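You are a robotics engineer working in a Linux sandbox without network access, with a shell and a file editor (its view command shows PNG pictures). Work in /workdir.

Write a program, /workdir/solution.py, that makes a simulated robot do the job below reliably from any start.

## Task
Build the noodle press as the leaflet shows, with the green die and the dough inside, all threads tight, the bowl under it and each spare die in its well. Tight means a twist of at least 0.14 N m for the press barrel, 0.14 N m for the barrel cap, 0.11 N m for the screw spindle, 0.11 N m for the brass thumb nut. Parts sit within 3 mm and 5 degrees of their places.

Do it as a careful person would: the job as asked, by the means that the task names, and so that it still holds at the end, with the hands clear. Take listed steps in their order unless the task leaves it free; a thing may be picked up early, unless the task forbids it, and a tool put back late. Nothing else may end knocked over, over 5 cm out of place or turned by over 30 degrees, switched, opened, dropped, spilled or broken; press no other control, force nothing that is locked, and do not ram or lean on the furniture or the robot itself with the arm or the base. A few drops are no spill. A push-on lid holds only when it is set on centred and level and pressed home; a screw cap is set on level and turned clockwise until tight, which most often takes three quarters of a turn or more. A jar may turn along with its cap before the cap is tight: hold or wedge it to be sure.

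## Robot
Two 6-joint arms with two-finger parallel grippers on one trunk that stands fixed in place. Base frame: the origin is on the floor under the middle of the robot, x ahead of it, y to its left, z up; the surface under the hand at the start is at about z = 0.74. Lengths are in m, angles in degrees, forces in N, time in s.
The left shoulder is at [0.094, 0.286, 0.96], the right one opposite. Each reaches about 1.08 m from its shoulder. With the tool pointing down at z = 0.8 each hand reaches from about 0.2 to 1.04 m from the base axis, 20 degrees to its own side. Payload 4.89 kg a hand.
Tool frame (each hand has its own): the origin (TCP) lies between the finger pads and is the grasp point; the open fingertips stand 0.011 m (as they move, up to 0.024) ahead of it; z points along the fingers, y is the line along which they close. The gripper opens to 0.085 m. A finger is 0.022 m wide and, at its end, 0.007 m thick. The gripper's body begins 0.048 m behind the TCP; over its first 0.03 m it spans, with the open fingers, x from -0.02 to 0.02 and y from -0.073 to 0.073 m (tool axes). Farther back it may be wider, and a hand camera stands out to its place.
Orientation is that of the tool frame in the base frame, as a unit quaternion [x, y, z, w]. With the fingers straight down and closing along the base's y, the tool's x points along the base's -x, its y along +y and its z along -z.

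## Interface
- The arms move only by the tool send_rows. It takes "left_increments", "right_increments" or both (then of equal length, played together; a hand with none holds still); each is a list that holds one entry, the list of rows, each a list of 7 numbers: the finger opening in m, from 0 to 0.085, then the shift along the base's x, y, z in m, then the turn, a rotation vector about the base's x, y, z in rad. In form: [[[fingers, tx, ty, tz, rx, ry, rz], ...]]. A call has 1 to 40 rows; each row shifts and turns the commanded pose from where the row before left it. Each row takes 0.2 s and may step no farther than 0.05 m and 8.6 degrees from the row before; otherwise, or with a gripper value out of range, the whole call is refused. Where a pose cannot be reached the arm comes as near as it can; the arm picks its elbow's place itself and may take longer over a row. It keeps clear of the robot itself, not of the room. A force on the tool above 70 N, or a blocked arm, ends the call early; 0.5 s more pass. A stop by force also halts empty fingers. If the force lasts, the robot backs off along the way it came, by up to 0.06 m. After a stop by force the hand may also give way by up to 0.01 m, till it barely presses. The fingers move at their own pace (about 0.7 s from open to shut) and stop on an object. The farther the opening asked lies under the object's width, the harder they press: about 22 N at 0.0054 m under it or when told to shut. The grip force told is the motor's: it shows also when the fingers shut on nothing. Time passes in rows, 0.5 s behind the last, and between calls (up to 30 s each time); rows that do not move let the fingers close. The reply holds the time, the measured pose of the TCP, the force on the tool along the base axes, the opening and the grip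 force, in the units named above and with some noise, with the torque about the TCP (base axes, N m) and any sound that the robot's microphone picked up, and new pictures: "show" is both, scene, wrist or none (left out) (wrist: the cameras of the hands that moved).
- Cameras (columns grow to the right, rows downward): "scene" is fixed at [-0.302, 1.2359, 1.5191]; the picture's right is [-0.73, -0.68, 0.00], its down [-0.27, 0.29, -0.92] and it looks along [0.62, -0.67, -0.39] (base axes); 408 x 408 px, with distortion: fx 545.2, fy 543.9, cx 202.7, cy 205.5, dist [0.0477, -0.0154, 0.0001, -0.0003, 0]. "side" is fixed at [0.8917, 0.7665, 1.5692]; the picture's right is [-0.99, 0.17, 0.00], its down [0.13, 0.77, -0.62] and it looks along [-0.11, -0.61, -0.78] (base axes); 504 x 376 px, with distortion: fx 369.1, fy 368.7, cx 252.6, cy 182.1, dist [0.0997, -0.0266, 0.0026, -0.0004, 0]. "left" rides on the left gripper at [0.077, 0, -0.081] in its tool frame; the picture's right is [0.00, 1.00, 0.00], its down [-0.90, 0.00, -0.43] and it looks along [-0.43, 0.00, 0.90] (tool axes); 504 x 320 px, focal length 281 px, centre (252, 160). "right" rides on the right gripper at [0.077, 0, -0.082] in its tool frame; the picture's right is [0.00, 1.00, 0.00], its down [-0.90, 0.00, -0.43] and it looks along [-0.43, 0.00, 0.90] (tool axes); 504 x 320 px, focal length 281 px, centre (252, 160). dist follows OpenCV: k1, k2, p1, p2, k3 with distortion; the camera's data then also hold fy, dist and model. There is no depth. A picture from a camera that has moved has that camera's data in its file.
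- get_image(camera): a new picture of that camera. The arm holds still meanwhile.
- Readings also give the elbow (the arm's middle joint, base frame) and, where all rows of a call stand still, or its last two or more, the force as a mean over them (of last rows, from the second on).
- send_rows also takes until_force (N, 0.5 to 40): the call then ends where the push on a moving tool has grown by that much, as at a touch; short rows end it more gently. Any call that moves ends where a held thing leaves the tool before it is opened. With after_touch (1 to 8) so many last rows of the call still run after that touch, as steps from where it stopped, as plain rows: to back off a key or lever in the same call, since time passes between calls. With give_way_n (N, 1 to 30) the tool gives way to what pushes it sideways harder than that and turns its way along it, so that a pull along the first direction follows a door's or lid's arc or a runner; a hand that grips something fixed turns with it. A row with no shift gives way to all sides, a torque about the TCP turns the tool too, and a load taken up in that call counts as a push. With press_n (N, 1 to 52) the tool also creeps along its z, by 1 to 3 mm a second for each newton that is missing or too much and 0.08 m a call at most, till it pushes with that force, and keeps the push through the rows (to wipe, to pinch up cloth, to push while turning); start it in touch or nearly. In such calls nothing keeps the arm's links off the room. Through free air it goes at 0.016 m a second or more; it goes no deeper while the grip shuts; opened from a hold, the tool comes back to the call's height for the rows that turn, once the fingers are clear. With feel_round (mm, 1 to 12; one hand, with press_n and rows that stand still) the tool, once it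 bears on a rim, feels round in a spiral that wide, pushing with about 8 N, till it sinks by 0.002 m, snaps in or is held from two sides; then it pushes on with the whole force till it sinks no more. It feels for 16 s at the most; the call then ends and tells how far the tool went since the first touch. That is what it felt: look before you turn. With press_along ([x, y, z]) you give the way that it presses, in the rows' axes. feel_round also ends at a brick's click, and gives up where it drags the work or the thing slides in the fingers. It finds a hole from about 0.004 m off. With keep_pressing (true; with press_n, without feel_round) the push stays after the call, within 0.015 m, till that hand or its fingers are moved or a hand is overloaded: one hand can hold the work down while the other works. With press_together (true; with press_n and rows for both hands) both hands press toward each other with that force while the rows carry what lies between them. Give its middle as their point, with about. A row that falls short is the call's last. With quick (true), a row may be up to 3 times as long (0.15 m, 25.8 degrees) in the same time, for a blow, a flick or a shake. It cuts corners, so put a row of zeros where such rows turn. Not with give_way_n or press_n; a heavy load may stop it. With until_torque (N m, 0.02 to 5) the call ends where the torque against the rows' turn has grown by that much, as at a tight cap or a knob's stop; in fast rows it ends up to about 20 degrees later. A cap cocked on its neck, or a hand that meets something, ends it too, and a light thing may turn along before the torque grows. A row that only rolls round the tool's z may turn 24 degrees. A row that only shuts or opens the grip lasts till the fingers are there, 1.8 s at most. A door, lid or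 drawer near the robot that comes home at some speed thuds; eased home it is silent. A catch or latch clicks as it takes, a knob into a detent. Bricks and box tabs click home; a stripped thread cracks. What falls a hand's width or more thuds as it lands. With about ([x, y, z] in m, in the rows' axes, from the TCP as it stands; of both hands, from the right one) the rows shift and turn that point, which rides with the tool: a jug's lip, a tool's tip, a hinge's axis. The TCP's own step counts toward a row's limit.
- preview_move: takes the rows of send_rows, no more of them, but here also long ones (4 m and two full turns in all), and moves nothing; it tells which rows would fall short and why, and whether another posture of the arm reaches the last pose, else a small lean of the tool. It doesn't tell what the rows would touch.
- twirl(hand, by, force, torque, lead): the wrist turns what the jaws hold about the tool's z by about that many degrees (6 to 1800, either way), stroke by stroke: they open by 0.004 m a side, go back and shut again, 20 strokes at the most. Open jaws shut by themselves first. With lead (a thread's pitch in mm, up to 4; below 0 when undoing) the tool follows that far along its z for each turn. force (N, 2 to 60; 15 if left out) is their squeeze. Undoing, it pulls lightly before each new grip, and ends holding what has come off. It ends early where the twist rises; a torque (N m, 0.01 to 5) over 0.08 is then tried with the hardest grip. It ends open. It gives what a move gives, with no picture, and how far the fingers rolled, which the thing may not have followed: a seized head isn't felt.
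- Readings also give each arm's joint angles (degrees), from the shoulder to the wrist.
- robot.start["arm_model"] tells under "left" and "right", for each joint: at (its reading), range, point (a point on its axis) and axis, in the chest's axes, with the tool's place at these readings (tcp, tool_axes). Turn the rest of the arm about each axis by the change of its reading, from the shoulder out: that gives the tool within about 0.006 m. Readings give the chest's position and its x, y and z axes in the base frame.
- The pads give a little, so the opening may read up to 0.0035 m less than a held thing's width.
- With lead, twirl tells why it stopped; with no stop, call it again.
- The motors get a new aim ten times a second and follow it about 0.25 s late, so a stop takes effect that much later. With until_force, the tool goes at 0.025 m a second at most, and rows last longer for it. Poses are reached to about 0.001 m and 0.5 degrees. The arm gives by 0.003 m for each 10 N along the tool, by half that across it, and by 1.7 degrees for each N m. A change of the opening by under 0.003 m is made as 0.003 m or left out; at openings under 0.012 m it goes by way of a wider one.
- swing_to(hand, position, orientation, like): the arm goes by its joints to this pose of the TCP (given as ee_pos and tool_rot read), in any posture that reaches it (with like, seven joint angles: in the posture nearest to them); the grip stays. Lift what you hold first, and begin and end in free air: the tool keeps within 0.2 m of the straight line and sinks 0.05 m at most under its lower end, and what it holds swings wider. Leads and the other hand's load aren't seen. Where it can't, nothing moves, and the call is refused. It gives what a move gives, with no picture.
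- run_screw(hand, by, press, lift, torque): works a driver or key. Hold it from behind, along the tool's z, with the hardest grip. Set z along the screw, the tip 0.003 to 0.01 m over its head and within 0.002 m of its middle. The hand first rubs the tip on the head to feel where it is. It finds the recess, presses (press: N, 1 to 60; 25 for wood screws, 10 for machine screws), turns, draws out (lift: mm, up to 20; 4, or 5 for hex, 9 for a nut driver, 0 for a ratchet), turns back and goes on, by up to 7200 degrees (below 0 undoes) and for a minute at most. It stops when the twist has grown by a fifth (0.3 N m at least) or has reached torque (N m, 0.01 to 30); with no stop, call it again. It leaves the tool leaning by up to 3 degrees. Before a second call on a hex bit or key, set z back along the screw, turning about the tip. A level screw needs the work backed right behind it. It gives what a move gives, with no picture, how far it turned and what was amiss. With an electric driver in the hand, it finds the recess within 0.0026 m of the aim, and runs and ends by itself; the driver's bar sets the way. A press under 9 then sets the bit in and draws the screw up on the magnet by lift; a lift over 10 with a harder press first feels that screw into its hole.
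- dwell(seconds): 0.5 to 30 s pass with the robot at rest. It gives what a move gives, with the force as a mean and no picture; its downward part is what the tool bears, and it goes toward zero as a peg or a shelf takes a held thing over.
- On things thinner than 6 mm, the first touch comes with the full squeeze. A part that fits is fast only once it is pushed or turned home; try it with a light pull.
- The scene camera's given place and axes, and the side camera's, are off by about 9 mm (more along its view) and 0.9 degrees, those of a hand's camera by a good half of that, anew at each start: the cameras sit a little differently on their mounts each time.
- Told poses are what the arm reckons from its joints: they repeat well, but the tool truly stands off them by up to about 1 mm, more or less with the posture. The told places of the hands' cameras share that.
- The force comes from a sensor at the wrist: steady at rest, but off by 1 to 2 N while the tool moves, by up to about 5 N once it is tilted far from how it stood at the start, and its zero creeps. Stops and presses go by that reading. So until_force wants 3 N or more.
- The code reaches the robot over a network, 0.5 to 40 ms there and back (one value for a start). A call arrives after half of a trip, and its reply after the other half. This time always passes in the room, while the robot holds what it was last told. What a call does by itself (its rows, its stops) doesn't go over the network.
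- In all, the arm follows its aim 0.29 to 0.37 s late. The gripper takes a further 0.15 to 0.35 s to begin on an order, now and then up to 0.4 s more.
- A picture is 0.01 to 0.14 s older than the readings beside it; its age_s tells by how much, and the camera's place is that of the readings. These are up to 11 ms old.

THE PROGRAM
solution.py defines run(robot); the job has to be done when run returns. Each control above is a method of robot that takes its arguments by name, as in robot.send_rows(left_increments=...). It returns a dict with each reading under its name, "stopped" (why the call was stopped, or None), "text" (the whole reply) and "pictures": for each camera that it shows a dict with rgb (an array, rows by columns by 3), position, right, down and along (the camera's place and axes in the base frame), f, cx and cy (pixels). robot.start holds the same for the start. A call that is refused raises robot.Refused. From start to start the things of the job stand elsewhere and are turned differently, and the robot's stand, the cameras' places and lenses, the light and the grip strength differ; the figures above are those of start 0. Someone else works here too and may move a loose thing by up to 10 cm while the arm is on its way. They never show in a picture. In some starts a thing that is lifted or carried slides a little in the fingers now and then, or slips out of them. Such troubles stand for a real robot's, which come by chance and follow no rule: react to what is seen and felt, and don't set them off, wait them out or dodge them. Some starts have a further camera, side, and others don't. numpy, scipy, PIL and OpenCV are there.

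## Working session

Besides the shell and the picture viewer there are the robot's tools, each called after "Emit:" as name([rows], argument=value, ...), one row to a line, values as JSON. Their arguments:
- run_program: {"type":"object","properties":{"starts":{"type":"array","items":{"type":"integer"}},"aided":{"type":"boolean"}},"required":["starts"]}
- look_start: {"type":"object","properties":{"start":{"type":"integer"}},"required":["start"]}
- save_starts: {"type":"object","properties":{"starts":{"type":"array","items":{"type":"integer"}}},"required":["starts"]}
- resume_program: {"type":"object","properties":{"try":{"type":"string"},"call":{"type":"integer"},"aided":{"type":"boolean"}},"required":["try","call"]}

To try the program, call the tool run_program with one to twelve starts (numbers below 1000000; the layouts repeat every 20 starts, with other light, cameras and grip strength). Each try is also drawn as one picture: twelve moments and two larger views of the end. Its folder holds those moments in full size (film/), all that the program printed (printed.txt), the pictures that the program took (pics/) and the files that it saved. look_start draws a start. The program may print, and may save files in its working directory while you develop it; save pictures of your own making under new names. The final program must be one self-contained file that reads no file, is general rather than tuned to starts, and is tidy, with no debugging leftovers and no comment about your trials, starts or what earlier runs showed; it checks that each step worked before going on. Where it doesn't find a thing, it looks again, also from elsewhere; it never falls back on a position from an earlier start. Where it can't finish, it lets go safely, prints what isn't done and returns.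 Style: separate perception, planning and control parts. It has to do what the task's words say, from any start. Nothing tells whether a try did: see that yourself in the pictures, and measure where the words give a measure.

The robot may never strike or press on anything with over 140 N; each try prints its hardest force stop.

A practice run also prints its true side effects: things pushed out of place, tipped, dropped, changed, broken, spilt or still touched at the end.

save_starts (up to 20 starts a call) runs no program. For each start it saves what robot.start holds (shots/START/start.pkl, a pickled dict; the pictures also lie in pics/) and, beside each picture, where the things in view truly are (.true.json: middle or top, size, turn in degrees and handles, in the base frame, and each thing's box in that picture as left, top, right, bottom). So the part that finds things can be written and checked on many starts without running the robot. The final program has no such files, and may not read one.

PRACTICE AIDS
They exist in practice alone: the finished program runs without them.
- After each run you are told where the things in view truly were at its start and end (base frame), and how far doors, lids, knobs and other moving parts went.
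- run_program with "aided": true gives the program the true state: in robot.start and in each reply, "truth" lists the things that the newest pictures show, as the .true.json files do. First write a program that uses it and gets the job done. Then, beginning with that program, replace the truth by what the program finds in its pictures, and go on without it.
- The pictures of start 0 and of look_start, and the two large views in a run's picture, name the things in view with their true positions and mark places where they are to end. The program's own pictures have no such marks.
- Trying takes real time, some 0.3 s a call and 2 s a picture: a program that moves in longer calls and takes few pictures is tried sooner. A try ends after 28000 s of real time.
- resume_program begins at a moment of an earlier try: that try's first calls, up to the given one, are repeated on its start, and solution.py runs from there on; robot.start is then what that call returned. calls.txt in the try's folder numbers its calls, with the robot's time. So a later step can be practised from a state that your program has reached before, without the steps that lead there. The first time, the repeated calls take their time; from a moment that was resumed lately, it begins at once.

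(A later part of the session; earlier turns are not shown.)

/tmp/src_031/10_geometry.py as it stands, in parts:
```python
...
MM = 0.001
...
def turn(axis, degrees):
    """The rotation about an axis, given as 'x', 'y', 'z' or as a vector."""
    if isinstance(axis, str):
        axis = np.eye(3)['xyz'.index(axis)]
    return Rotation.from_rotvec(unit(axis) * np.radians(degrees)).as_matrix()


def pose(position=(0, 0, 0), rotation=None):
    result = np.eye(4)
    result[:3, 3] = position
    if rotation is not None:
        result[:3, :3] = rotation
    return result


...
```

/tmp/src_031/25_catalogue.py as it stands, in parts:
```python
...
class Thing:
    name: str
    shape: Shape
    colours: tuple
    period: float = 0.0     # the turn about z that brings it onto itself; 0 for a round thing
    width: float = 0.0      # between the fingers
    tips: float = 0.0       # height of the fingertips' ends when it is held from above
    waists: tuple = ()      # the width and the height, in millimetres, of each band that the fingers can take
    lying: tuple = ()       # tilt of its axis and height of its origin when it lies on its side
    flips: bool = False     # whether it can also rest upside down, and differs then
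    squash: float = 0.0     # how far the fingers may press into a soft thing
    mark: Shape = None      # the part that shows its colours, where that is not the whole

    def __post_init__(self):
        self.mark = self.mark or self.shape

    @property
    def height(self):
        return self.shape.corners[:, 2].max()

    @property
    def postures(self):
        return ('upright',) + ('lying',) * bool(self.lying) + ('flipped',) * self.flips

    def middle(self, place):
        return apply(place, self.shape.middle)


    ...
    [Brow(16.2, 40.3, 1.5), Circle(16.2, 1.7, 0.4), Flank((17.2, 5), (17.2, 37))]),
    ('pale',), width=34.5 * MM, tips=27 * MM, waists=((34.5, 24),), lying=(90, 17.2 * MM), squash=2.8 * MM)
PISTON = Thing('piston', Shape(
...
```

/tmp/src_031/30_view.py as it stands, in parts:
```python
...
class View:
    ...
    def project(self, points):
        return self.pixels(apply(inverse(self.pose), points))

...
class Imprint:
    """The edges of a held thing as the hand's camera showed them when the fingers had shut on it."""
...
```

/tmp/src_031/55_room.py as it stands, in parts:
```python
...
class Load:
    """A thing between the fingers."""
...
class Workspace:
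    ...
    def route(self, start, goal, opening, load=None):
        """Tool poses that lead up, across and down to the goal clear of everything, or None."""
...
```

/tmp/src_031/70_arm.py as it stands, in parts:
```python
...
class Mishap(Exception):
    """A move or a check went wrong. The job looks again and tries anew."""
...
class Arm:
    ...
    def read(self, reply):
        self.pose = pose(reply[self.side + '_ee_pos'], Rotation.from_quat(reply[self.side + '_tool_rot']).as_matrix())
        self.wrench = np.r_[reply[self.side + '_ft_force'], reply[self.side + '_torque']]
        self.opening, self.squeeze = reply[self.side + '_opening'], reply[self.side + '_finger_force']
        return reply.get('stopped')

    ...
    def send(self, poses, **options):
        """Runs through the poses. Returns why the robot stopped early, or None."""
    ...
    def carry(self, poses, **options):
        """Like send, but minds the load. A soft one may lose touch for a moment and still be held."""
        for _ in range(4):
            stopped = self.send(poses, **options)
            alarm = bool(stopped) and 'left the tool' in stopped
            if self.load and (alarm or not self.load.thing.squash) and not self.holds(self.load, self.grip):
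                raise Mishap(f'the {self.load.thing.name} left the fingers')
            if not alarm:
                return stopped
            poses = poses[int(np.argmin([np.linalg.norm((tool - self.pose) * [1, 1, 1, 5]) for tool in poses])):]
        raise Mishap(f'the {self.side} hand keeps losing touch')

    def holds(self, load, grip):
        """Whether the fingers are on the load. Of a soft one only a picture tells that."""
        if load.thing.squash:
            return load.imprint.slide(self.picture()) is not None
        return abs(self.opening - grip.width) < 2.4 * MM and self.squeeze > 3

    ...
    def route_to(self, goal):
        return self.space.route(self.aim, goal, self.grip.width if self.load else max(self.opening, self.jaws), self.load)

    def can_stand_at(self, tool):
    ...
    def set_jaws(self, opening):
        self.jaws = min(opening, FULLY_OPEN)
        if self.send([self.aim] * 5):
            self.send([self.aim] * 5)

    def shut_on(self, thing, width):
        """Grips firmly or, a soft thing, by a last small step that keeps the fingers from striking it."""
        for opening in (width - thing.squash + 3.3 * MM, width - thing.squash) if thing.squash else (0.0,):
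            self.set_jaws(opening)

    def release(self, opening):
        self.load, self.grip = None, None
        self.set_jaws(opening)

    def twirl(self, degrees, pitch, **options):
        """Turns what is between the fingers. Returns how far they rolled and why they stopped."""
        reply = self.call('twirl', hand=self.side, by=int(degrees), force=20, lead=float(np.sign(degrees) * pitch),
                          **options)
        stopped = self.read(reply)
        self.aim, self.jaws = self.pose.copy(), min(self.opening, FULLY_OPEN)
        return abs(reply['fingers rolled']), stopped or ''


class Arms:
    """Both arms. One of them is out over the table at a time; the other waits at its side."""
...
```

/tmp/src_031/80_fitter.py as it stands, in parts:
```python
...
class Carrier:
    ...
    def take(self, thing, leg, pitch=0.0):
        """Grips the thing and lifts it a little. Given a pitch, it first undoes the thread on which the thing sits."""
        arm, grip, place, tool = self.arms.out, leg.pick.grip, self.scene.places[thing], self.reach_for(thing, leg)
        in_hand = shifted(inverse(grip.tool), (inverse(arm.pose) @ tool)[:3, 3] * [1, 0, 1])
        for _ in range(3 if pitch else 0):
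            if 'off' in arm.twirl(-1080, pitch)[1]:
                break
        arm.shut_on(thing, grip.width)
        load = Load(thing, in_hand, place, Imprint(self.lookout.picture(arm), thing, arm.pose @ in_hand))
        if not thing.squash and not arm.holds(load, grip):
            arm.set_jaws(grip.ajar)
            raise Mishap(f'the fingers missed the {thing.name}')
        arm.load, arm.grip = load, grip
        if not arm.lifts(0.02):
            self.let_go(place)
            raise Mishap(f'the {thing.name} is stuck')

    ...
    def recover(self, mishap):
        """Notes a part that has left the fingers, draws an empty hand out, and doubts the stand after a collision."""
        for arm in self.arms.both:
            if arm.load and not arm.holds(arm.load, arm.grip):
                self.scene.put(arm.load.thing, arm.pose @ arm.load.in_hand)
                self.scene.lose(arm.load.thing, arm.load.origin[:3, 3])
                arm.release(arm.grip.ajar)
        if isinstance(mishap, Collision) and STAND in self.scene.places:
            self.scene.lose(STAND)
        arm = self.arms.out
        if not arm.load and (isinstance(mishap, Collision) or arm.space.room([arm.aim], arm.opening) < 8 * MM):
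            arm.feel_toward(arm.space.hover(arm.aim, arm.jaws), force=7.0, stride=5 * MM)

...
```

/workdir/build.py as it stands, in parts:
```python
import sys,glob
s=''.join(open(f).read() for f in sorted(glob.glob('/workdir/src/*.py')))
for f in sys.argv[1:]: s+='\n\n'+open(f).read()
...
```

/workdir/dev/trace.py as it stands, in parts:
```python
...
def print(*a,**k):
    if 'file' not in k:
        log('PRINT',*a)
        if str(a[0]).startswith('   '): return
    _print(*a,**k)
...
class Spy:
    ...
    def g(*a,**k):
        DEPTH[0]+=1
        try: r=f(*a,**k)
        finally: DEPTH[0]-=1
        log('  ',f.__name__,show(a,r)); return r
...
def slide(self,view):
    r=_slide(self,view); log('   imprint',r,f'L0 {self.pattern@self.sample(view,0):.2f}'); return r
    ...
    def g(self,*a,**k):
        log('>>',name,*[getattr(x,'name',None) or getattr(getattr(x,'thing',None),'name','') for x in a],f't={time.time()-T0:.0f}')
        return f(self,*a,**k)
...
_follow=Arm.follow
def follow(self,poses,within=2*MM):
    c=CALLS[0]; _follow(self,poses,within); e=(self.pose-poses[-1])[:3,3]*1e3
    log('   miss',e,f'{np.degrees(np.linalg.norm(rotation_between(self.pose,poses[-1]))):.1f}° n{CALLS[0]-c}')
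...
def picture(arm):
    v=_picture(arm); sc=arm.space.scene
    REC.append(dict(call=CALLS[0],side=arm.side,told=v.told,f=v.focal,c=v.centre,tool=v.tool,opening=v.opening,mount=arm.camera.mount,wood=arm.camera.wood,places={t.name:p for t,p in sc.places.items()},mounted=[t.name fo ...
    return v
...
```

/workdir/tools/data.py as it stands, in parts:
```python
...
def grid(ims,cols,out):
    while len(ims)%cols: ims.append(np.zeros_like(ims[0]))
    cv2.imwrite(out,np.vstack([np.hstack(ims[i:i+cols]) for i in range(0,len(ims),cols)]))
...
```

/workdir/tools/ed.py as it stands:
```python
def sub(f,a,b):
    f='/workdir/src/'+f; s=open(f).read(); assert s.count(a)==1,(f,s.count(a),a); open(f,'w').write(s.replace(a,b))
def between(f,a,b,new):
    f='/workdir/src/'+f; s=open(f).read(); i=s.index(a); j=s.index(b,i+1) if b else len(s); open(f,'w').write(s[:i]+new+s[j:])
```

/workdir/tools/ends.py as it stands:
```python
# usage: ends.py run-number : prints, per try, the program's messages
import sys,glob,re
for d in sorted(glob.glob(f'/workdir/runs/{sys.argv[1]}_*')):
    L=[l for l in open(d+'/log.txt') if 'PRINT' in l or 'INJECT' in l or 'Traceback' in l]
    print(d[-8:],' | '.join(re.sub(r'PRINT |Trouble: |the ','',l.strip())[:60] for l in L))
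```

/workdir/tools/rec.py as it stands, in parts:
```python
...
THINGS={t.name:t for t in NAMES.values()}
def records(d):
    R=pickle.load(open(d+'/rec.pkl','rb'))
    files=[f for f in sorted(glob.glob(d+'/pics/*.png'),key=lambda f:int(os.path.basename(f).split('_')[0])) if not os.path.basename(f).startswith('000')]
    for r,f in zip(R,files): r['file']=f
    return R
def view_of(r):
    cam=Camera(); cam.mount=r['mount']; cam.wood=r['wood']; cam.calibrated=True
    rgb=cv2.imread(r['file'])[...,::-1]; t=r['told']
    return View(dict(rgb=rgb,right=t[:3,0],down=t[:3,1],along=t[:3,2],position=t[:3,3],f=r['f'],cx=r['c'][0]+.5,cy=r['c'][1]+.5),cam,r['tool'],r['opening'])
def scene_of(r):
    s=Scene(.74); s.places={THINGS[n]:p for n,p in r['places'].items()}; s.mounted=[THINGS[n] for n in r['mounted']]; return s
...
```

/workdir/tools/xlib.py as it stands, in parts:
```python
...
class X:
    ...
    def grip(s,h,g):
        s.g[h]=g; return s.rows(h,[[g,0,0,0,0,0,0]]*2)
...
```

```bash
cd /workdir && cat > /tmp/e.py <<'EOF'
exec(open('/workdir/tools/ed.py').read())
import glob,re
sub('25_catalogue.py',"    squash: float = 0.0     # how far the fingers may press into a soft thing\n","    soft: bool = False      # whether a firm grip would spoil it\n")
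sub('25_catalogue.py',"squash=2.8 * MM)","soft=True)")
between('70_arm.py',"    def shut_on(","    def release(",'''    def shut_on(self, thing, width):
        """Grips firmly or, a soft thing, only as hard as it takes to feel it. Returns whether it is there."""
        if not thing.soft:
            self.set_jaws(0.0)
            return self.is_shut_on(width)
        ajar = width + 2.1 * MM
        for depth in (1.2, 1.2, 1.7, 2.3, 3.0, 3.7):
            self.set_jaws(ajar)
            self.set_jaws(width - depth * MM)
            if np.mean([self.fresh_squeeze() for _ in range(5)]) > 0.4:
                return True
            ajar = self.jaws + 3.3 * MM
        return False

    def fresh_squeeze(self):
        self.send([self.aim])
        return self.squeeze

''')
between('70_arm.py',"    def holds(","    def follow(",'''    def is_shut_on(self, width):
        return abs(self.opening - width) < 2.4 * MM and self.squeeze > 3

    def holds(self):
        """Whether the fingers are on the load. Of a soft one only a picture tells that."""
        if self.load.thing.soft:
            return self.load.imprint.slide(self.picture()) is not None
        return self.is_shut_on(self.grip.width)

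''')
sub('70_arm.py',"not self.holds(self.load, self.grip)","not self.holds()")
sub('70_arm.py',"""        return self.space.route(self.aim, goal, self.grip.width if self.load else max(self.opening, self.jaws), self.load)
""","""        opening = self.grip.width if self.load else max(self.opening, self.jaws)
        return self.space.route(self.aim, goal, opening, self.load)
""")
sub('80_fitter.py',"""        arm.shut_on(thing, grip.width)
        load = Load(thing, in_hand, place, Imprint(self.lookout.picture(arm), thing, arm.pose @ in_hand))
        if not thing.squash and not arm.holds(load, grip):
            arm.set_jaws(grip.ajar)
            raise Mishap(f'the fingers missed the {thing.name}')
        arm.load, arm.grip = load, grip
""","""        if not arm.shut_on(thing, grip.width):
            arm.set_jaws(grip.ajar)
            raise Mishap(f'the fingers missed the {thing.name}')
        imprint = Imprint(self.lookout.picture(arm), thing, arm.pose @ in_hand)
        arm.load, arm.grip = Load(thing, in_hand, place, imprint), grip
""")
sub('80_fitter.py',"not arm.holds(arm.load, arm.grip)","not arm.holds()")
for f in glob.glob('/workdir/src/*.py'):
    s=open(f).read(); open(f,'w').write(s.replace('.squash','.soft'))
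EOF
python3 /tmp/e.py && grep -n "squash" src/*.py dev/trace.py; python3 build.py dev/trace.py && cp -r src /tmp/src_035; cat tools/data.py
```

```text
exec(open('/workdir/tools/lib.py').read())
NAMES={'noodle press stand':STAND,'enamel bowl':BOWL,'green noodle die':GREEN_DIE,'white noodle die':WHITE_DIE,'orange noodle die':ORANGE_DIE,'blue noodle die':BLUE_DIE,'rice dough':DOUGH,'brass piston':PISTON,'red hand wheel':WHEEL,'press barrel':BARREL,'barrel cap':CAP,'screw spindle':SPINDLE,'brass thumb nut':NUT,'green saucer':SAUCER,'spindle holder':HOLDER,'leaflet':LEAFLET}
def load(f):
    out,truth,model=pickle.load(open(f,'rb')); cams={s:Camera() for s in('left','right')}
    V={(t,s):[View(o[2],cams[s],o[3],o[4]) for o in out if o[0]==t and o[1]==s] for t in('survey','calib','leaflet') for s in cams}
    for s in cams: cams[s].learn_wood(V['survey',s])
    T={NAMES[t['name']]:t for t in truth}
    for o in out:
        if len(o)>5:
            for t in o[5]: T.setdefault(NAMES[t['name']],t)
    return V,cams,T
def grid(ims,cols,out):
    while len(ims)%cols: ims.append(np.zeros_like(ims[0]))
    cv2.imwrite(out,np.vstack([np.hstack(ims[i:i+cols]) for i in range(0,len(ims),cols)]))
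FILES=sorted(glob.glob('/workdir/runs/016*/data.pkl'))
```

Emit:
run_program(starts=[176,177,178,179,180,181,182,183,184,185,186,187], aided=true)

```text
start 176: the program ran to its end; ended at 1070 s after 337 calls; force stops 0; side effects: none; picture: runs/035_start176/film.png
truly, at the start (base frame, m): noodle press stand middle [0.77, -0.07, 0.79], turned -90.0 degrees; enamel bowl middle [0.57, 0.259, 0.762], turned 88.0 degrees; green noodle die middle [0.524, -0.38, 0.746], turned 56.0 degrees; white noodle die middle [0.796, -0.34, 0.746], turned 51.0 degrees; orange noodle die middle [0.721, -0.269, 0.746], turned 13.0 degrees; blue noodle die middle [0.731, -0.44, 0.746], turned 178.0 degrees; rice dough middle [0.763, 0.372, 0.761], turned -127.0 degrees; brass piston middle [0.888, 0.14, 0.754], turned -111.0 degrees; red hand wheel middle [0.658, -0.559, 0.746], turned -34.0 degrees; press barrel middle [0.742, 0.135, 0.767], turned 86.0 degrees; barrel cap middle [0.591, -0.074, 0.754], turned 144.0 degrees; screw spindle middle [0.583, -0.191, 0.752], turned 126.0 degrees; brass thumb nut middle [0.868, -0.328, 0.749], turned -158.0 degrees; spindle holder middle [0.635, -0.29, 0.755], turned -90.0 degrees; green saucer middle [0.77, 0.25, 0.743], turned -90.0 degrees
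truly, at the end (base frame, m): noodle press stand middle [0.769, -0.07, 0.79], turned -91.0 degrees; enamel bowl middle [0.77, -0.036, 0.782], turned 113.0 degrees; green noodle die middle [0.769, -0.036, 0.843], turned 56.0 degrees; white noodle die middle [0.708, -0.168, 0.762], turned 50.0 degrees; orange noodle die middle [0.767, -0.169, 0.762], turned 73.0 degrees; blue noodle die middle [0.827, -0.17, 0.762], turned 177.0 degrees; rice dough middle [0.77, -0.034, 0.87], turned -130.0 degrees; brass piston middle [0.769, -0.035, 0.905], turned -116.0 degrees; red hand wheel middle [0.769, -0.035, 0.994], turned 78.0 degrees; press barrel middle [0.769, -0.035, 0.875], turned -107.0 degrees; barrel cap middle [0.769, -0.035, 0.923], turned -129.0 degrees; screw spindle middle [0.769, -0.035, 0.967], turned -106.0 degrees; brass thumb nut middle [0.769, -0.035, 1.009], turned -69.0 degrees
The noodle press is built.
calls 337 s 1117

start 177: the program ran to its end; ended at 1245 s after 410 calls; force stops 0; side effects: none; picture: runs/035_start177/film.png
truly, at the start (base frame, m): noodle press stand middle [0.803, 0.015, 0.79], turned -84.0 degrees; enamel bowl middle [0.719, 0.262, 0.762], turned -91.0 degrees; green noodle die middle [0.893, -0.334, 0.746], turned 68.0 degrees; white noodle die middle [0.597, -0.173, 0.746], turned 157.0 degrees; orange noodle die middle [0.836, -0.196, 0.746], turned -5.0 degrees; blue noodle die middle [0.625, 0.028, 0.746], turned 91.0 degrees; rice dough middle [0.979, 0.159, 0.761], turned 151.0 degrees; brass piston middle [0.612, 0.185, 0.754], turned -73.0 degrees; red hand wheel middle [0.702, -0.426, 0.746], turned 18.0 degrees; press barrel middle [0.868, 0.221, 0.767], turned -23.0 degrees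; barrel cap middle [0.628, 0.397, 0.754], turned 41.0 degrees; screw spindle middle [0.738, -0.289, 0.752], turned -130.0 degrees; brass thumb nut middle [0.597, -0.287, 0.749], turned 150.0 degrees; spindle holder middle [0.685, -0.19, 0.755], turned -90.0 degrees; green saucer middle [0.82, 0.35, 0.743], turned -90.0 degrees; leaflet middle [1.071, -0.184, 0.873], turned -98.0 degrees
truly, at the end (base frame, m): noodle press stand middle [0.803, 0.015, 0.79], turned -84.0 degrees; enamel bowl middle [0.8, 0.05, 0.782], turned -130.0 degrees; green noodle die middle [0.8, 0.051, 0.843], turned 74.0 degrees; white noodle die middle [0.753, -0.088, 0.762], turned 163.0 degrees; orange noodle die middle [0.813, -0.082, 0.762], turned 60.0 degrees; blue noodle die middle [0.872, -0.076, 0.762], turned 52.0 degrees; rice dough middle [0.8, 0.051, 0.87], turned 156.0 degrees; brass piston middle [0.8, 0.05, 0.905], turned -65.0 degrees; red hand wheel middle [0.8, 0.05, 0.994], turned 114.0 degrees; press barrel middle [0.8, 0.05, 0.875], turned 101.0 degrees; barrel cap middle [0.8, 0.05, 0.923], turned 134.0 degrees; screw spindle middle [0.8, 0.05, 0.967], turned -69.0 degrees; brass thumb nut middle [0.8, 0.05, 1.009], turned -116.0 degrees
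The noodle press is built.
calls 410 s 1291

start 178: the program ran to its end; ended at 1268 s after 421 calls; force stops 0; side effects: none; picture: runs/035_start178/film.png
truly, at the start (base frame, m): noodle press stand middle [0.761, -0.069, 0.79], turned 90.0 degrees; enamel bowl middle [0.445, 0.168, 0.762], turned -177.0 degrees; green noodle die middle [0.722, -0.326, 0.746], turned -97.0 degrees; white noodle die middle [0.735, -0.497, 0.746], turned 166.0 degrees; orange noodle die middle [0.847, -0.328, 0.746], turned -16.0 degrees; blue noodle die middle [0.601, -0.207, 0.746], turned -61.0 degrees; rice dough middle [0.617, 0.145, 0.761], turned 142.0 degrees; brass piston middle [0.95, 0.146, 0.754], turned -76.0 degrees; red hand wheel middle [0.542, -0.532, 0.746], turned -4.0 degrees; press barrel middle [0.977, 0.026, 0.767], turned 115.0 degrees; barrel cap middle [0.542, 0.015, 0.754], turned -73.0 degrees; screw spindle middle [0.521, -0.329, 0.752], turned 142.0 degrees; brass thumb nut middle [0.611, -0.068, 0.749], turned 67.0 degrees; spindle holder middle [0.635, -0.34, 0.755], turned -90.0 degrees; green saucer middle [0.77, 0.2, 0.743], turned -90.0 degrees
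truly, at the end (base frame, m): noodle press stand middle [0.761, -0.07, 0.79], turned 90.0 degrees; enamel bowl middle [0.76, -0.104, 0.782], turned -179.0 degrees; green noodle die middle [0.76, -0.105, 0.843], turned -96.0 degrees; white noodle die middle [0.821, 0.029, 0.762], turned -165.0 degrees; orange noodle die middle [0.761, 0.028, 0.762], turned 59.0 degrees; blue noodle die middle [0.701, 0.029, 0.762], turned -92.0 degrees; rice dough middle [0.76, -0.104, 0.87], turned 139.0 degrees; brass piston middle [0.761, -0.104, 0.905], turned -75.0 degrees; red hand wheel middle [0.76, -0.105, 0.994], turned 109.0 degrees; press barrel middle [0.761, -0.105, 0.875], turned 91.0 degrees; barrel cap middle [0.761, -0.105, 0.923], turned 16.0 degrees; screw spindle middle [0.761, -0.105, 0.967], turned -75.0 degrees; brass thumb nut middle [0.761, -0.105, 1.009], turned 157.0 degrees
The noodle press is built.
calls 421 s 1340

start 179: the program ran to its end; ended at 1106 s after 360 calls; force stops 0; side effects: none; picture: runs/035_start179/film.png
truly, at the start (base frame, m): noodle press stand middle [0.742, -0.017, 0.79], turned -93.0 degrees; enamel bowl middle [0.506, -0.035, 0.762], turned 164.0 degrees; green noodle die middle [0.583, -0.157, 0.746], turned 164.0 degrees; white noodle die middle [0.738, -0.216, 0.746], turned -141.0 degrees; orange noodle die middle [0.826, -0.237, 0.746], turned 121.0 degrees; blue noodle die middle [0.509, -0.155, 0.746], turned -178.0 degrees; rice dough middle [0.852, 0.278, 0.761], turned 122.0 degrees; brass piston middle [0.495, 0.283, 0.754], turned 11.0 degrees; red hand wheel middle [0.569, -0.368, 0.746], turned 180.0 degrees; press barrel middle [0.579, 0.426, 0.767], turned 149.0 degrees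; barrel cap middle [0.581, 0.112, 0.754], turned 161.0 degrees; screw spindle middle [0.475, -0.249, 0.752], turned -167.0 degrees; brass thumb nut middle [0.745, -0.349, 0.749], turned -79.0 degrees; spindle holder middle [0.585, -0.24, 0.755], turned -90.0 degrees; green saucer middle [0.72, 0.3, 0.743], turned -90.0 degrees; leaflet middle [1.005, -0.301, 0.873], turned -87.0 degrees
truly, at the end (base frame, m): noodle press stand middle [0.742, -0.016, 0.79], turned -94.0 degrees; enamel bowl middle [0.745, 0.018, 0.782], turned 103.0 degrees; green noodle die middle [0.744, 0.018, 0.843], turned 159.0 degrees; white noodle die middle [0.677, -0.111, 0.762], turned -145.0 degrees; orange noodle die middle [0.736, -0.113, 0.762], turned 177.0 degrees; blue noodle die middle [0.796, -0.119, 0.762], turned 118.0 degrees; rice dough middle [0.745, 0.018, 0.87], turned 119.0 degrees; brass piston middle [0.745, 0.018, 0.905], turned 11.0 degrees; red hand wheel middle [0.744, 0.018, 0.994], turned -75.0 degrees; press barrel middle [0.744, 0.018, 0.875], turned 101.0 degrees; barrel cap middle [0.744, 0.018, 0.923], turned -112.0 degrees; screw spindle middle [0.744, 0.018, 0.967], turned -78.0 degrees; brass thumb nut middle [0.744, 0.018, 1.009], turned 9.0 degrees
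The noodle press is built.
calls 360 s 1216

start 180: the program ran to its end; ended at 1114 s after 362 calls; force stops 0; side effects: none; picture: runs/035_start180/film.png
truly, at the start (base frame, m): noodle press stand middle [0.796, 0.075, 0.79], turned -93.0 degrees; enamel bowl middle [0.629, 0.3, 0.762], turned 79.0 degrees; green noodle die middle [0.876, -0.244, 0.746], turned -134.0 degrees; white noodle die middle [0.888, -0.166, 0.746], turned -67.0 degrees; orange noodle die middle [0.794, -0.318, 0.746], turned 126.0 degrees; blue noodle die middle [0.584, -0.095, 0.746], turned 77.0 degrees; rice dough middle [0.892, 0.263, 0.761], turned 29.0 degrees; brass piston middle [0.954, 0.395, 0.754], turned 16.0 degrees; red hand wheel middle [0.61, -0.263, 0.746], turned -163.0 degrees; press barrel middle [0.984, 0.213, 0.767], turned 138.0 degrees; barrel cap middle [0.756, 0.519, 0.754], turned 171.0 degrees; screw spindle middle [0.829, -0.416, 0.752], turned -52.0 degrees; brass thumb nut middle [0.594, 0.075, 0.749], turned 170.0 degrees; spindle holder middle [0.685, -0.14, 0.755], turned -90.0 degrees; green saucer middle [0.82, 0.4, 0.743], turned -90.0 degrees; leaflet middle [1.046, -0.145, 0.873], turned -85.0 degrees
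truly, at the end (base frame, m): noodle press stand middle [0.796, 0.075, 0.79], turned -93.0 degrees; enamel bowl middle [0.799, 0.11, 0.782], turned 106.0 degrees; green noodle die middle [0.798, 0.11, 0.843], turned -139.0 degrees; white noodle die middle [0.73, -0.019, 0.762], turned -70.0 degrees; orange noodle die middle [0.789, -0.023, 0.762], turned -178.0 degrees; blue noodle die middle [0.849, -0.026, 0.762], turned 43.0 degrees; rice dough middle [0.797, 0.11, 0.87], turned 23.0 degrees; brass piston middle [0.798, 0.11, 0.905], turned 12.0 degrees; red hand wheel middle [0.798, 0.11, 0.994], turned -4.0 degrees; press barrel middle [0.798, 0.11, 0.875], turned 86.0 degrees; barrel cap middle [0.798, 0.11, 0.923], turned -102.0 degrees; screw spindle middle [0.798, 0.11, 0.967], turned 87.0 degrees; brass thumb nut middle [0.798, 0.11, 1.009], turned -103.0 degrees
Trouble: the fingers missed the green die
The noodle press is built.
calls 362 s 1160

start 181: the program ran to its end; ended at 1099 s after 348 calls; force stops 0; side effects: none; picture: runs/035_start181/film.png
truly, at the start (base frame, m): noodle press stand middle [0.675, 0.059, 0.79], turned -89.0 degrees; enamel bowl middle [0.469, 0.354, 0.762], turned -32.0 degrees; green noodle die middle [0.85, 0.006, 0.746], turned 102.0 degrees; white noodle die middle [0.467, 0.045, 0.746], turned 79.0 degrees; orange noodle die middle [0.477, -0.068, 0.746], turned 121.0 degrees; blue noodle die middle [0.618, -0.228, 0.746], turned -34.0 degrees; rice dough middle [0.801, 0.236, 0.761], turned -177.0 degrees; brass piston middle [0.513, 0.116, 0.754], turned 2.0 degrees; red hand wheel middle [0.489, -0.37, 0.746], turned -1.0 degrees; press barrel middle [0.82, 0.339, 0.767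], turned -147.0 degrees; barrel cap middle [0.377, 0.075, 0.754], turned -69.0 degrees; screw spindle middle [0.342, -0.126, 0.752], turned 101.0 degrees; brass thumb nut middle [0.675, -0.328, 0.749], turned 18.0 degrees; spindle holder middle [0.535, -0.19, 0.755], turned -90.0 degrees; green saucer middle [0.67, 0.35, 0.743], turned -90.0 degrees
truly, at the end (base frame, m): noodle press stand middle [0.675, 0.059, 0.79], turned -89.0 degrees; enamel bowl middle [0.675, 0.094, 0.782], turned -18.0 degrees; green noodle die middle [0.674, 0.094, 0.843], turned 103.0 degrees; white noodle die middle [0.617, -0.041, 0.762], turned 126.0 degrees; orange noodle die middle [0.677, -0.04, 0.762], turned 153.0 degrees; blue noodle die middle [0.736, -0.037, 0.762], turned -33.0 degrees; rice dough middle [0.673, 0.094, 0.87], turned -178.0 degrees; brass piston middle [0.674, 0.094, 0.905], turned 0.0 degrees; red hand wheel middle [0.674, 0.094, 0.994], turned 125.0 degrees; press barrel middle [0.674, 0.094, 0.875], turned 150.0 degrees; barrel cap middle [0.674, 0.094, 0.923], turned 7.0 degrees; screw spindle middle [0.674, 0.094, 0.967], turned 121.0 degrees; brass thumb nut middle [0.674, 0.094, 1.009], turned 105.0 degrees
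The noodle press is built.
calls 348 s 1205

start 182: the program ran to its end; ended at 1447 s after 482 calls; force stops 0; side effects: none; picture: runs/035_start182/film.png
truly, at the start (base frame, m): noodle press stand middle [0.834, 0.029, 0.79], turned -91.0 degrees; enamel bowl middle [0.695, 0.422, 0.762], turned 3.0 degrees; green noodle die middle [0.831, -0.162, 0.746], turned 155.0 degrees; white noodle die middle [0.663, -0.088, 0.746], turned -147.0 degrees; orange noodle die middle [0.812, -0.272, 0.746], turned -112.0 degrees; blue noodle die middle [0.763, -0.392, 0.746], turned -149.0 degrees; rice dough middle [1.01, 0.155, 0.761], turned -169.0 degrees; brass piston middle [0.87, 0.238, 0.754], turned 57.0 degrees; red hand wheel middle [0.661, -0.294, 0.746], turned 102.0 degrees; press barrel middle [0.574, 0.139, 0.767], turned 136.0 degrees; barrel cap middle [0.821, 0.488, 0.754], turned 55.0 degrees; screw spindle middle [0.641, -0.413, 0.752], turned -20.0 degrees; brass thumb nut middle [0.905, -0.192, 0.749], turned 145.0 degrees; spindle holder middle [0.685, -0.19, 0.755], turned -90.0 degrees
truly, at the end (base frame, m): noodle press stand middle [0.827, 0.033, 0.79], turned -91.0 degrees; enamel bowl middle [0.829, 0.068, 0.782], turned -53.0 degrees; green noodle die middle [0.828, 0.068, 0.843], turned 154.0 degrees; white noodle die middle [0.765, -0.063, 0.762], turned -149.0 degrees; orange noodle die middle [0.825, -0.064, 0.762], turned -54.0 degrees; blue noodle die middle [0.885, -0.066, 0.762], turned -150.0 degrees; rice dough middle [0.829, 0.069, 0.87], turned -172.0 degrees; brass piston middle [0.828, 0.068, 0.905], turned 40.0 degrees; red hand wheel middle [0.828, 0.068, 0.994], turned -2.0 degrees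; press barrel middle [0.828, 0.068, 0.875], turned 73.0 degrees; barrel cap middle [0.828, 0.068, 0.923], turned 143.0 degrees; screw spindle middle [0.828, 0.068, 0.967], turned -97.0 degrees; brass thumb nut middle [0.828, 0.068, 1.009], turned -126.0 degrees
Trouble: the fingers missed the piston
Trouble: the piston slid in the fingers
Trouble: the spindle slid in the fingers
Trouble: the wheel slid in the fingers
The noodle press is built.
calls 482 s 1450

start 183: the program ran to its end; ended at 1188 s after 393 calls; force stops 0; side effects: none; picture: runs/035_start183/film.png
truly, at the start (base frame, m): noodle press stand middle [0.669, -0.092, 0.79], turned -91.0 degrees; enamel bowl middle [0.338, 0.084, 0.762], turned -38.0 degrees; green noodle die middle [0.77, -0.452, 0.746], turned 59.0 degrees; white noodle die middle [0.486, -0.216, 0.746], turned 88.0 degrees; orange noodle die middle [0.862, -0.013, 0.746], turned 1.0 degrees; blue noodle die middle [0.687, -0.434, 0.746], turned 133.0 degrees; rice dough middle [0.588, 0.216, 0.761], turned -52.0 degrees; brass piston middle [0.466, 0.334, 0.754], turned -1.0 degrees; red hand wheel middle [0.389, -0.466, 0.746], turned -179.0 degrees; press barrel middle [0.751, 0.144, 0.767], turned 99.0 degrees; barrel cap middle [0.499, -0.109, 0.754], turned 4.0 degrees; screw spindle middle [0.349, -0.208, 0.752], turned -156.0 degrees; brass thumb nut middle [0.707, -0.288, 0.749], turned -51.0 degrees; spindle holder middle [0.535, -0.29, 0.755], turned -90.0 degrees; green saucer middle [0.67, 0.25, 0.743], turned -90.0 degrees; leaflet middle [0.917, -0.361, 0.873], turned -89.0 degrees
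truly, at the end (base frame, m): noodle press stand middle [0.668, -0.092, 0.79], turned -91.0 degrees; enamel bowl middle [0.67, -0.057, 0.782], turned 18.0 degrees; green noodle die middle [0.669, -0.056, 0.843], turned 64.0 degrees; white noodle die middle [0.606, -0.189, 0.762], turned 117.0 degrees; orange noodle die middle [0.666, -0.191, 0.762], turned 48.0 degrees; blue noodle die middle [0.726, -0.191, 0.762], turned 130.0 degrees; rice dough middle [0.669, -0.057, 0.87], turned -52.0 degrees; brass piston middle [0.669, -0.057, 0.905], turned -2.0 degrees; red hand wheel middle [0.668, -0.057, 0.994], turned -168.0 degrees; press barrel middle [0.668, -0.057, 0.875], turned -107.0 degrees; barrel cap middle [0.668, -0.057, 0.923], turned 91.0 degrees; screw spindle middle [0.668, -0.057, 0.967], turned -78.0 degrees; brass thumb nut middle [0.668, -0.057, 1.009], turned 41.0 degrees; spindle holder middle [0.535, -0.29, 0.755], turned -90.0 degrees
Trouble: the blue die slid in the fingers
Trouble: the wheel left the fingers
Trouble: the wheel left the fingers
The noodle press is built.
calls 393 s 1301

start 184: the program ran to its end; ended at 1124 s after 355 calls; force stops 0; side effects: none; picture: runs/035_start184/film.png
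truly, at the start (base frame, m): noodle press stand middle [0.717, -0.123, 0.79], turned 179.0 degrees; enamel bowl middle [0.485, 0.181, 0.762], turned 75.0 degrees; green noodle die middle [0.828, -0.39, 0.746], turned -63.0 degrees; white noodle die middle [0.717, -0.425, 0.746], turned 127.0 degrees; orange noodle die middle [0.63, -0.455, 0.746], turned -177.0 degrees; blue noodle die middle [0.522, -0.066, 0.746], turned -36.0 degrees; rice dough middle [0.49, 0.297, 0.761], turned -136.0 degrees; brass piston middle [0.708, 0.328, 0.754], turned -120.0 degrees; red hand wheel middle [0.438, -0.236, 0.746], turned -14.0 degrees; press barrel middle [0.785, 0.094, 0.767], turned -104.0 degrees; barrel cap middle [0.567, 0.048, 0.754], turned 57.0 degrees; screw spindle middle [0.766, -0.299, 0.752], turned -78.0 degrees; brass thumb nut middle [0.662, -0.319, 0.749], turned -30.0 degrees; spindle holder middle [0.585, -0.29, 0.755], turned -90.0 degrees; green saucer middle [0.72, 0.25, 0.743], turned -90.0 degrees; leaflet middle [0.989, -0.321, 0.873], turned -91.0 degrees
truly, at the end (base frame, m): noodle press stand middle [0.717, -0.123, 0.79], turned 179.0 degrees; enamel bowl middle [0.752, -0.125, 0.782], turned 71.0 degrees; green noodle die middle [0.752, -0.123, 0.843], turned -71.0 degrees; white noodle die middle [0.621, -0.062, 0.762], turned 126.0 degrees; orange noodle die middle [0.62, -0.12, 0.762], turned -177.0 degrees; blue noodle die middle [0.618, -0.18, 0.762], turned -37.0 degrees; rice dough middle [0.751, -0.122, 0.87], turned -138.0 degrees; brass piston middle [0.752, -0.123, 0.905], turned -122.0 degrees; red hand wheel middle [0.752, -0.123, 0.994], turned 78.0 degrees; press barrel middle [0.752, -0.123, 0.875], turned -108.0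 degrees; barrel cap middle [0.752, -0.123, 0.923], turned 145.0 degrees; screw spindle middle [0.752, -0.123, 0.967], turned 74.0 degrees; brass thumb nut middle [0.752, -0.123, 1.009], turned 61.0 degrees
Trouble: the fingers missed the orange die
The noodle press is built.
calls 355 s 1146

start 185: the program ran to its end; ended at 1223 s after 399 calls; force stops 0; side effects: none; picture: runs/035_start185/film.png
truly, at the start (base frame, m): noodle press stand middle [0.762, 0.089, 0.79], turned -91.0 degrees; enamel bowl middle [0.522, 0.167, 0.762], turned -105.0 degrees; green noodle die middle [0.462, -0.242, 0.746], turned -166.0 degrees; white noodle die middle [0.869, -0.199, 0.746], turned 22.0 degrees; orange noodle die middle [0.781, -0.272, 0.746], turned -23.0 degrees; blue noodle die middle [0.681, -0.424, 0.746], turned -55.0 degrees; rice dough middle [0.926, 0.065, 0.761], turned -113.0 degrees; brass piston middle [0.694, 0.35, 0.754], turned -13.0 degrees; red hand wheel middle [0.567, 0.007, 0.746], turned -20.0 degrees; press barrel middle [0.78, 0.456, 0.767], turned -45.0 degrees; barrel cap middle [0.928, 0.251, 0.754], turned 18.0 degrees; screw spindle middle [0.792, -0.113, 0.752], turned -57.0 degrees; brass thumb nut middle [0.781, -0.2, 0.749], turned 15.0 degrees; spindle holder middle [0.635, -0.19, 0.755], turned -90.0 degrees; green saucer middle [0.77, 0.35, 0.743], turned -90.0 degrees; leaflet middle [1.06, -0.188, 0.873], turned -91.0 degrees
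truly, at the end (base frame, m): noodle press stand middle [0.761, 0.089, 0.79], turned -92.0 degrees; enamel bowl middle [0.762, 0.123, 0.782], turned -65.0 degrees; green noodle die middle [0.762, 0.124, 0.843], turned -168.0 degrees; white noodle die middle [0.699, -0.008, 0.762], turned 20.0 degrees; orange noodle die middle [0.759, -0.01, 0.762], turned 50.0 degrees; blue noodle die middle [0.819, -0.011, 0.762], turned -56.0 degrees; rice dough middle [0.761, 0.123, 0.87], turned -118.0 degrees; brass piston middle [0.763, 0.124, 0.905], turned -16.0 degrees; red hand wheel middle [0.762, 0.124, 0.994], turned 88.0 degrees; press barrel middle [0.762, 0.124, 0.875], turned -77.0 degrees; barrel cap middle [0.762, 0.124, 0.923], turned 105.0 degrees; screw spindle middle [0.762, 0.124, 0.967], turned 87.0 degrees; brass thumb nut middle [0.762, 0.124, 1.009], turned 107.0 degrees
Trouble: the fingers missed the thumb nut
The noodle press is built.
calls 399 s 1316

start 186: the program ran to its end; ended at 1282 s after 423 calls; force stops 0; side effects: none; picture: runs/035_start186/film.png
truly, at the start (base frame, m): noodle press stand middle [0.723, -0.017, 0.79], turned -89.0 degrees; enamel bowl middle [0.609, 0.193, 0.762], turned -89.0 degrees; green noodle die middle [0.891, 0.0, 0.746], turned -117.0 degrees; white noodle die middle [0.837, -0.222, 0.746], turned -112.0 degrees; orange noodle die middle [0.71, -0.218, 0.746], turned 143.0 degrees; blue noodle die middle [0.551, 0.047, 0.746], turned -30.0 degrees; rice dough middle [0.466, 0.095, 0.761], turned -69.0 degrees; brass piston middle [0.589, 0.317, 0.754], turned -157.0 degrees; red hand wheel middle [0.49, -0.392, 0.746], turned 63.0 degrees; press barrel middle [0.871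, 0.172, 0.767], turned -94.0 degrees; barrel cap middle [0.422, 0.194, 0.754], turned -168.0 degrees; screw spindle middle [0.468, -0.151, 0.752], turned -67.0 degrees; brass thumb nut middle [0.572, -0.129, 0.749], turned 37.0 degrees; spindle holder middle [0.585, -0.24, 0.755], turned -90.0 degrees; green saucer middle [0.72, 0.3, 0.743], turned -90.0 degrees; leaflet middle [0.99, -0.28, 0.873], turned -92.0 degrees
truly, at the end (base frame, m): noodle press stand middle [0.723, -0.018, 0.79], turned -90.0 degrees; enamel bowl middle [0.723, 0.017, 0.782], turned -43.0 degrees; green noodle die middle [0.723, 0.018, 0.843], turned -115.0 degrees; white noodle die middle [0.663, -0.116, 0.762], turned -110.0 degrees; orange noodle die middle [0.723, -0.116, 0.762], turned -157.0 degrees; blue noodle die middle [0.782, -0.115, 0.762], turned -75.0 degrees; rice dough middle [0.724, 0.017, 0.87], turned -68.0 degrees; brass piston middle [0.723, 0.018, 0.905], turned -162.0 degrees; red hand wheel middle [0.723, 0.017, 0.994], turned -96.0 degrees; press barrel middle [0.723, 0.017, 0.875], turned -118.0 degrees; barrel cap middle [0.723, 0.017, 0.923], turned 12.0 degrees; screw spindle middle [0.723, 0.017, 0.967], turned -97.0 degrees; brass thumb nut middle [0.723, 0.017, 1.009], turned 127.0 degrees
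Trouble: the cap slid in the fingers
Trouble: the wheel slid in the fingers
The noodle press is built.
calls 423 s 1306

start 187: the program ran to its end; ended at 1158 s after 371 calls; force stops 0; side effects: none; picture: runs/035_start187/film.png
truly, at the start (base frame, m): noodle press stand middle [0.697, -0.061, 0.79], turned 14.0 degrees; enamel bowl middle [0.562, 0.152, 0.762], turned -89.0 degrees; green noodle die middle [0.773, -0.375, 0.746], turned -51.0 degrees; white noodle die middle [0.531, -0.229, 0.746], turned -17.0 degrees; orange noodle die middle [0.432, -0.222, 0.746], turned -138.0 degrees; blue noodle die middle [0.731, -0.277, 0.746], turned -44.0 degrees; rice dough middle [1.004, 0.099, 0.761], turned 97.0 degrees; brass piston middle [0.453, 0.082, 0.754], turned -141.0 degrees; red hand wheel middle [0.597, -0.441, 0.746], turned 179.0 degrees; press barrel middle [0.904, 0.36, 0.767], turned 5.0 degrees; barrel cap middle [0.53, 0.329, 0.754], turned -108.0 degrees; screw spindle middle [0.834, -0.285, 0.752], turned 146.0 degrees; brass thumb nut middle [0.706, -0.373, 0.749], turned -81.0 degrees; spindle holder middle [0.635, -0.29, 0.755], turned -90.0 degrees; green saucer middle [0.77, 0.25, 0.743], turned -90.0 degrees
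truly, at the end (base frame, m): noodle press stand middle [0.696, -0.061, 0.79], turned 13.0 degrees; enamel bowl middle [0.662, -0.068, 0.782], turned -93.0 degrees; green noodle die middle [0.662, -0.069, 0.843], turned -54.0 degrees; white noodle die middle [0.805, -0.098, 0.762], turned -18.0 degrees; orange noodle die middle [0.792, -0.039, 0.762], turned -140.0 degrees; blue noodle die middle [0.779, 0.019, 0.762], turned -46.0 degrees; rice dough middle [0.663, -0.069, 0.87], turned 93.0 degrees; brass piston middle [0.663, -0.07, 0.905], turned -136.0 degrees; red hand wheel middle [0.662, -0.069, 0.994], turned -78.0 degrees; press barrel middle [0.662, -0.069, 0.875], turned 103.0 degrees; barrel cap middle [0.662, -0.069, 0.923], turned -21.0 degrees; screw spindle middle [0.662, -0.069, 0.967], turned -81.0 degrees; brass thumb nut middle [0.662, -0.069, 1.009], turned 7.0 degrees
The noodle press is built.
calls 371 s 1209
```

```bash
cd /workdir && python3 tools/ends.py 035 && cat tools/lib.py && cat > tools/drops.py <<'EOF'
exec(open('/workdir/tools/rec.py').read())
def true_place(thing,t):
    R=turn('z',t['yaw'])@turn('y',t['tilt']); return pose(np.array(t['centre'])-R[:,2]*thing.height/2,R)
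def all_drops():
    for d in sorted(glob.glob('/workdir/runs/032_*')):
        R=records(d); top=next(q['top'] for q in R if q['top'] is not None) if any(q['top'] is not None for q in R) else None
        for name,a,b,t in pickle.load(open(d+'/drops.pkl','rb')):
            sc=scene_of(R[b-1]); sc.top=top; yield d[-3:],THINGS[name],R[a:b],sc,t
if __name__=='__main__' and len(sys.argv)>1 and sys.argv[1]=='list':
    for i,(d,th,rs,sc,t) in enumerate(all_drops()): print(i,d,th.name,len(rs),t['tilt'],t['yaw'],round((t['centre'][2]-.74)*1e3))
EOF
python3 tools/drops.py list | awk '{printf "%s; ", $0} END {print ""}'
```

```text
start176 [337] The noodle press is built.
start177 [410] The noodle press is built.
start178 [421] The noodle press is built.
start179 [360] The noodle press is built.
start180 [156] fingers missed green die | [362] The noodle press is built.
start181 [348] The noodle press is built.
start182 [260] fingers missed piston | [276] piston slid in fingers | [334] spindle slid in fingers | [409] wheel slid in fingers | [482] The noodle press is built.
start183 [86] blue die slid in fingers | [315] wheel left fingers | [326] wheel left fingers | [393] The noodle press is built.
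start184 [64] fingers missed orange die | [355] The noodle press is built.
start185 [344] fingers missed thumb nut | [399] The noodle press is built.
start186 [279] cap slid in fingers | [356] wheel slid in fingers | [423] The noodle press is built.
start187 [371] The noodle press is built.
import glob,pickle,sys,time,json
for _f in sorted(glob.glob('/workdir/src/*.py')): exec(compile(open(_f).read(),_f,'exec'))
np.set_printoptions(precision=3,suppress=True,linewidth=200)
0 170 white die 5 0 -118.0 26; 1 170 orange die 5 180 -82.0 6; 2 170 thumb nut 5 90 -98.0 13; 3 170 cap 5 31 -64.0 27; 4 170 green die 5 0 -172.0 26; 5 170 blue die 5 37 156.0 17; 6 170 spindle 5 82 -79.0 13; 7 170 barrel 5 75 -154.0 41; 8 171 cap 5 40 64.0 29; 9 171 green die 5 0 141.0 26; 10 171 blue die 5 180 82.0 6; 11 171 wheel 5 0 -81.0 26; 12 171 white die 5 14 -60.0 54; 13 171 spindle 5 82 92.0 13; 14 171 orange die 5 180 -60.0 6; 15 172 orange die 5 180 -108.0 6; 16 172 dough 5 90 96.0 17; 17 172 barrel 5 114 27.0 39; 18 172 white die 5 49 -164.0 19; 19 172 spindle 5 82 -47.0 13; 20 172 blue die 5 13 152.0 30; 21 172 cap 5 0 -23.0 14; 22 172 green die 5 0 -21.0 26; 23 172 wheel 5 6 149.0 23; 24 172 thumb nut 5 180 125.0 9; 25 173 cap 5 32 26.0 27; 26 173 green die 5 180 -17.0 6; 27 173 barrel 5 84 -40.0 35; 28 173 spindle 5 82 -149.0 13; 29 173 white die 5 180 119.0 6; 30 173 blue die 5 0 134.0 26; 31 173 dough 5 90 -94.0 17; 32 173 wheel 5 11 14.0 34; 33 173 thumb nut 5 90 -178.0 13; 34 173 piston 5 125 -78.0 14; 35 174 cap 5 3 -29.0 33; 36 174 piston 5 53 -60.0 22; 37 174 green die 5 38 -104.0 17; 38 174 barrel 5 114 -140.0 39; 39 174 orange die 5 0 -11.0 6; 40 175 wheel 5 18 159.0 20; 41 175 white die 5 37 168.0 16; 42 175 spindle 5 82 22.0 13; 43 175 cap 5 30 143.0 26; 44 175 orange die 5 180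 79.0 6; 45 175 piston 5 125 -47.0 14; 46 175 thumb nut 5 90 -90.0 25; 47 175 green die 5 180 -136.0 6; 48 175 blue die 5 35 -149.0 16; 49 175 barrel 5 75 66.0 41; 50 175 dough 5 90 86.0 17; 
```

```bash
cd /workdir && cat > /tmp/v.py <<'EOF'
import sys; sys.argv=['x']
exec(open('/workdir/tools/drops.py').read())
D=list(all_drops()); ims=[]
for i in [3,5,7,12,17,18,20,23,27,32,34,35,36,37,40,41,43,46]:
    d,th,rs,sc,t=D[i]; P=true_place(th,t)
    for r in rs[2:4]:
        v=view_of(r); c=v.project(np.array(t['centre'])).astype(int); im=cv2.copyMakeBorder(cv2.imread(r['file']),100,100,100,100,0)
        im=im[c[1]+15:c[1]+185,c[0]+15:c[0]+185].copy(); cv2.putText(im,f"{i} {th.name} {t['tilt']}",(2,12),0,.45,(0,0,255),1); ims.append(cv2.resize(im,None,fx=1.2,fy=1.2))
grid(ims,6,'/tmp/g.png')
EOF
python3 /tmp/v.py
```

```text
(no output)
```

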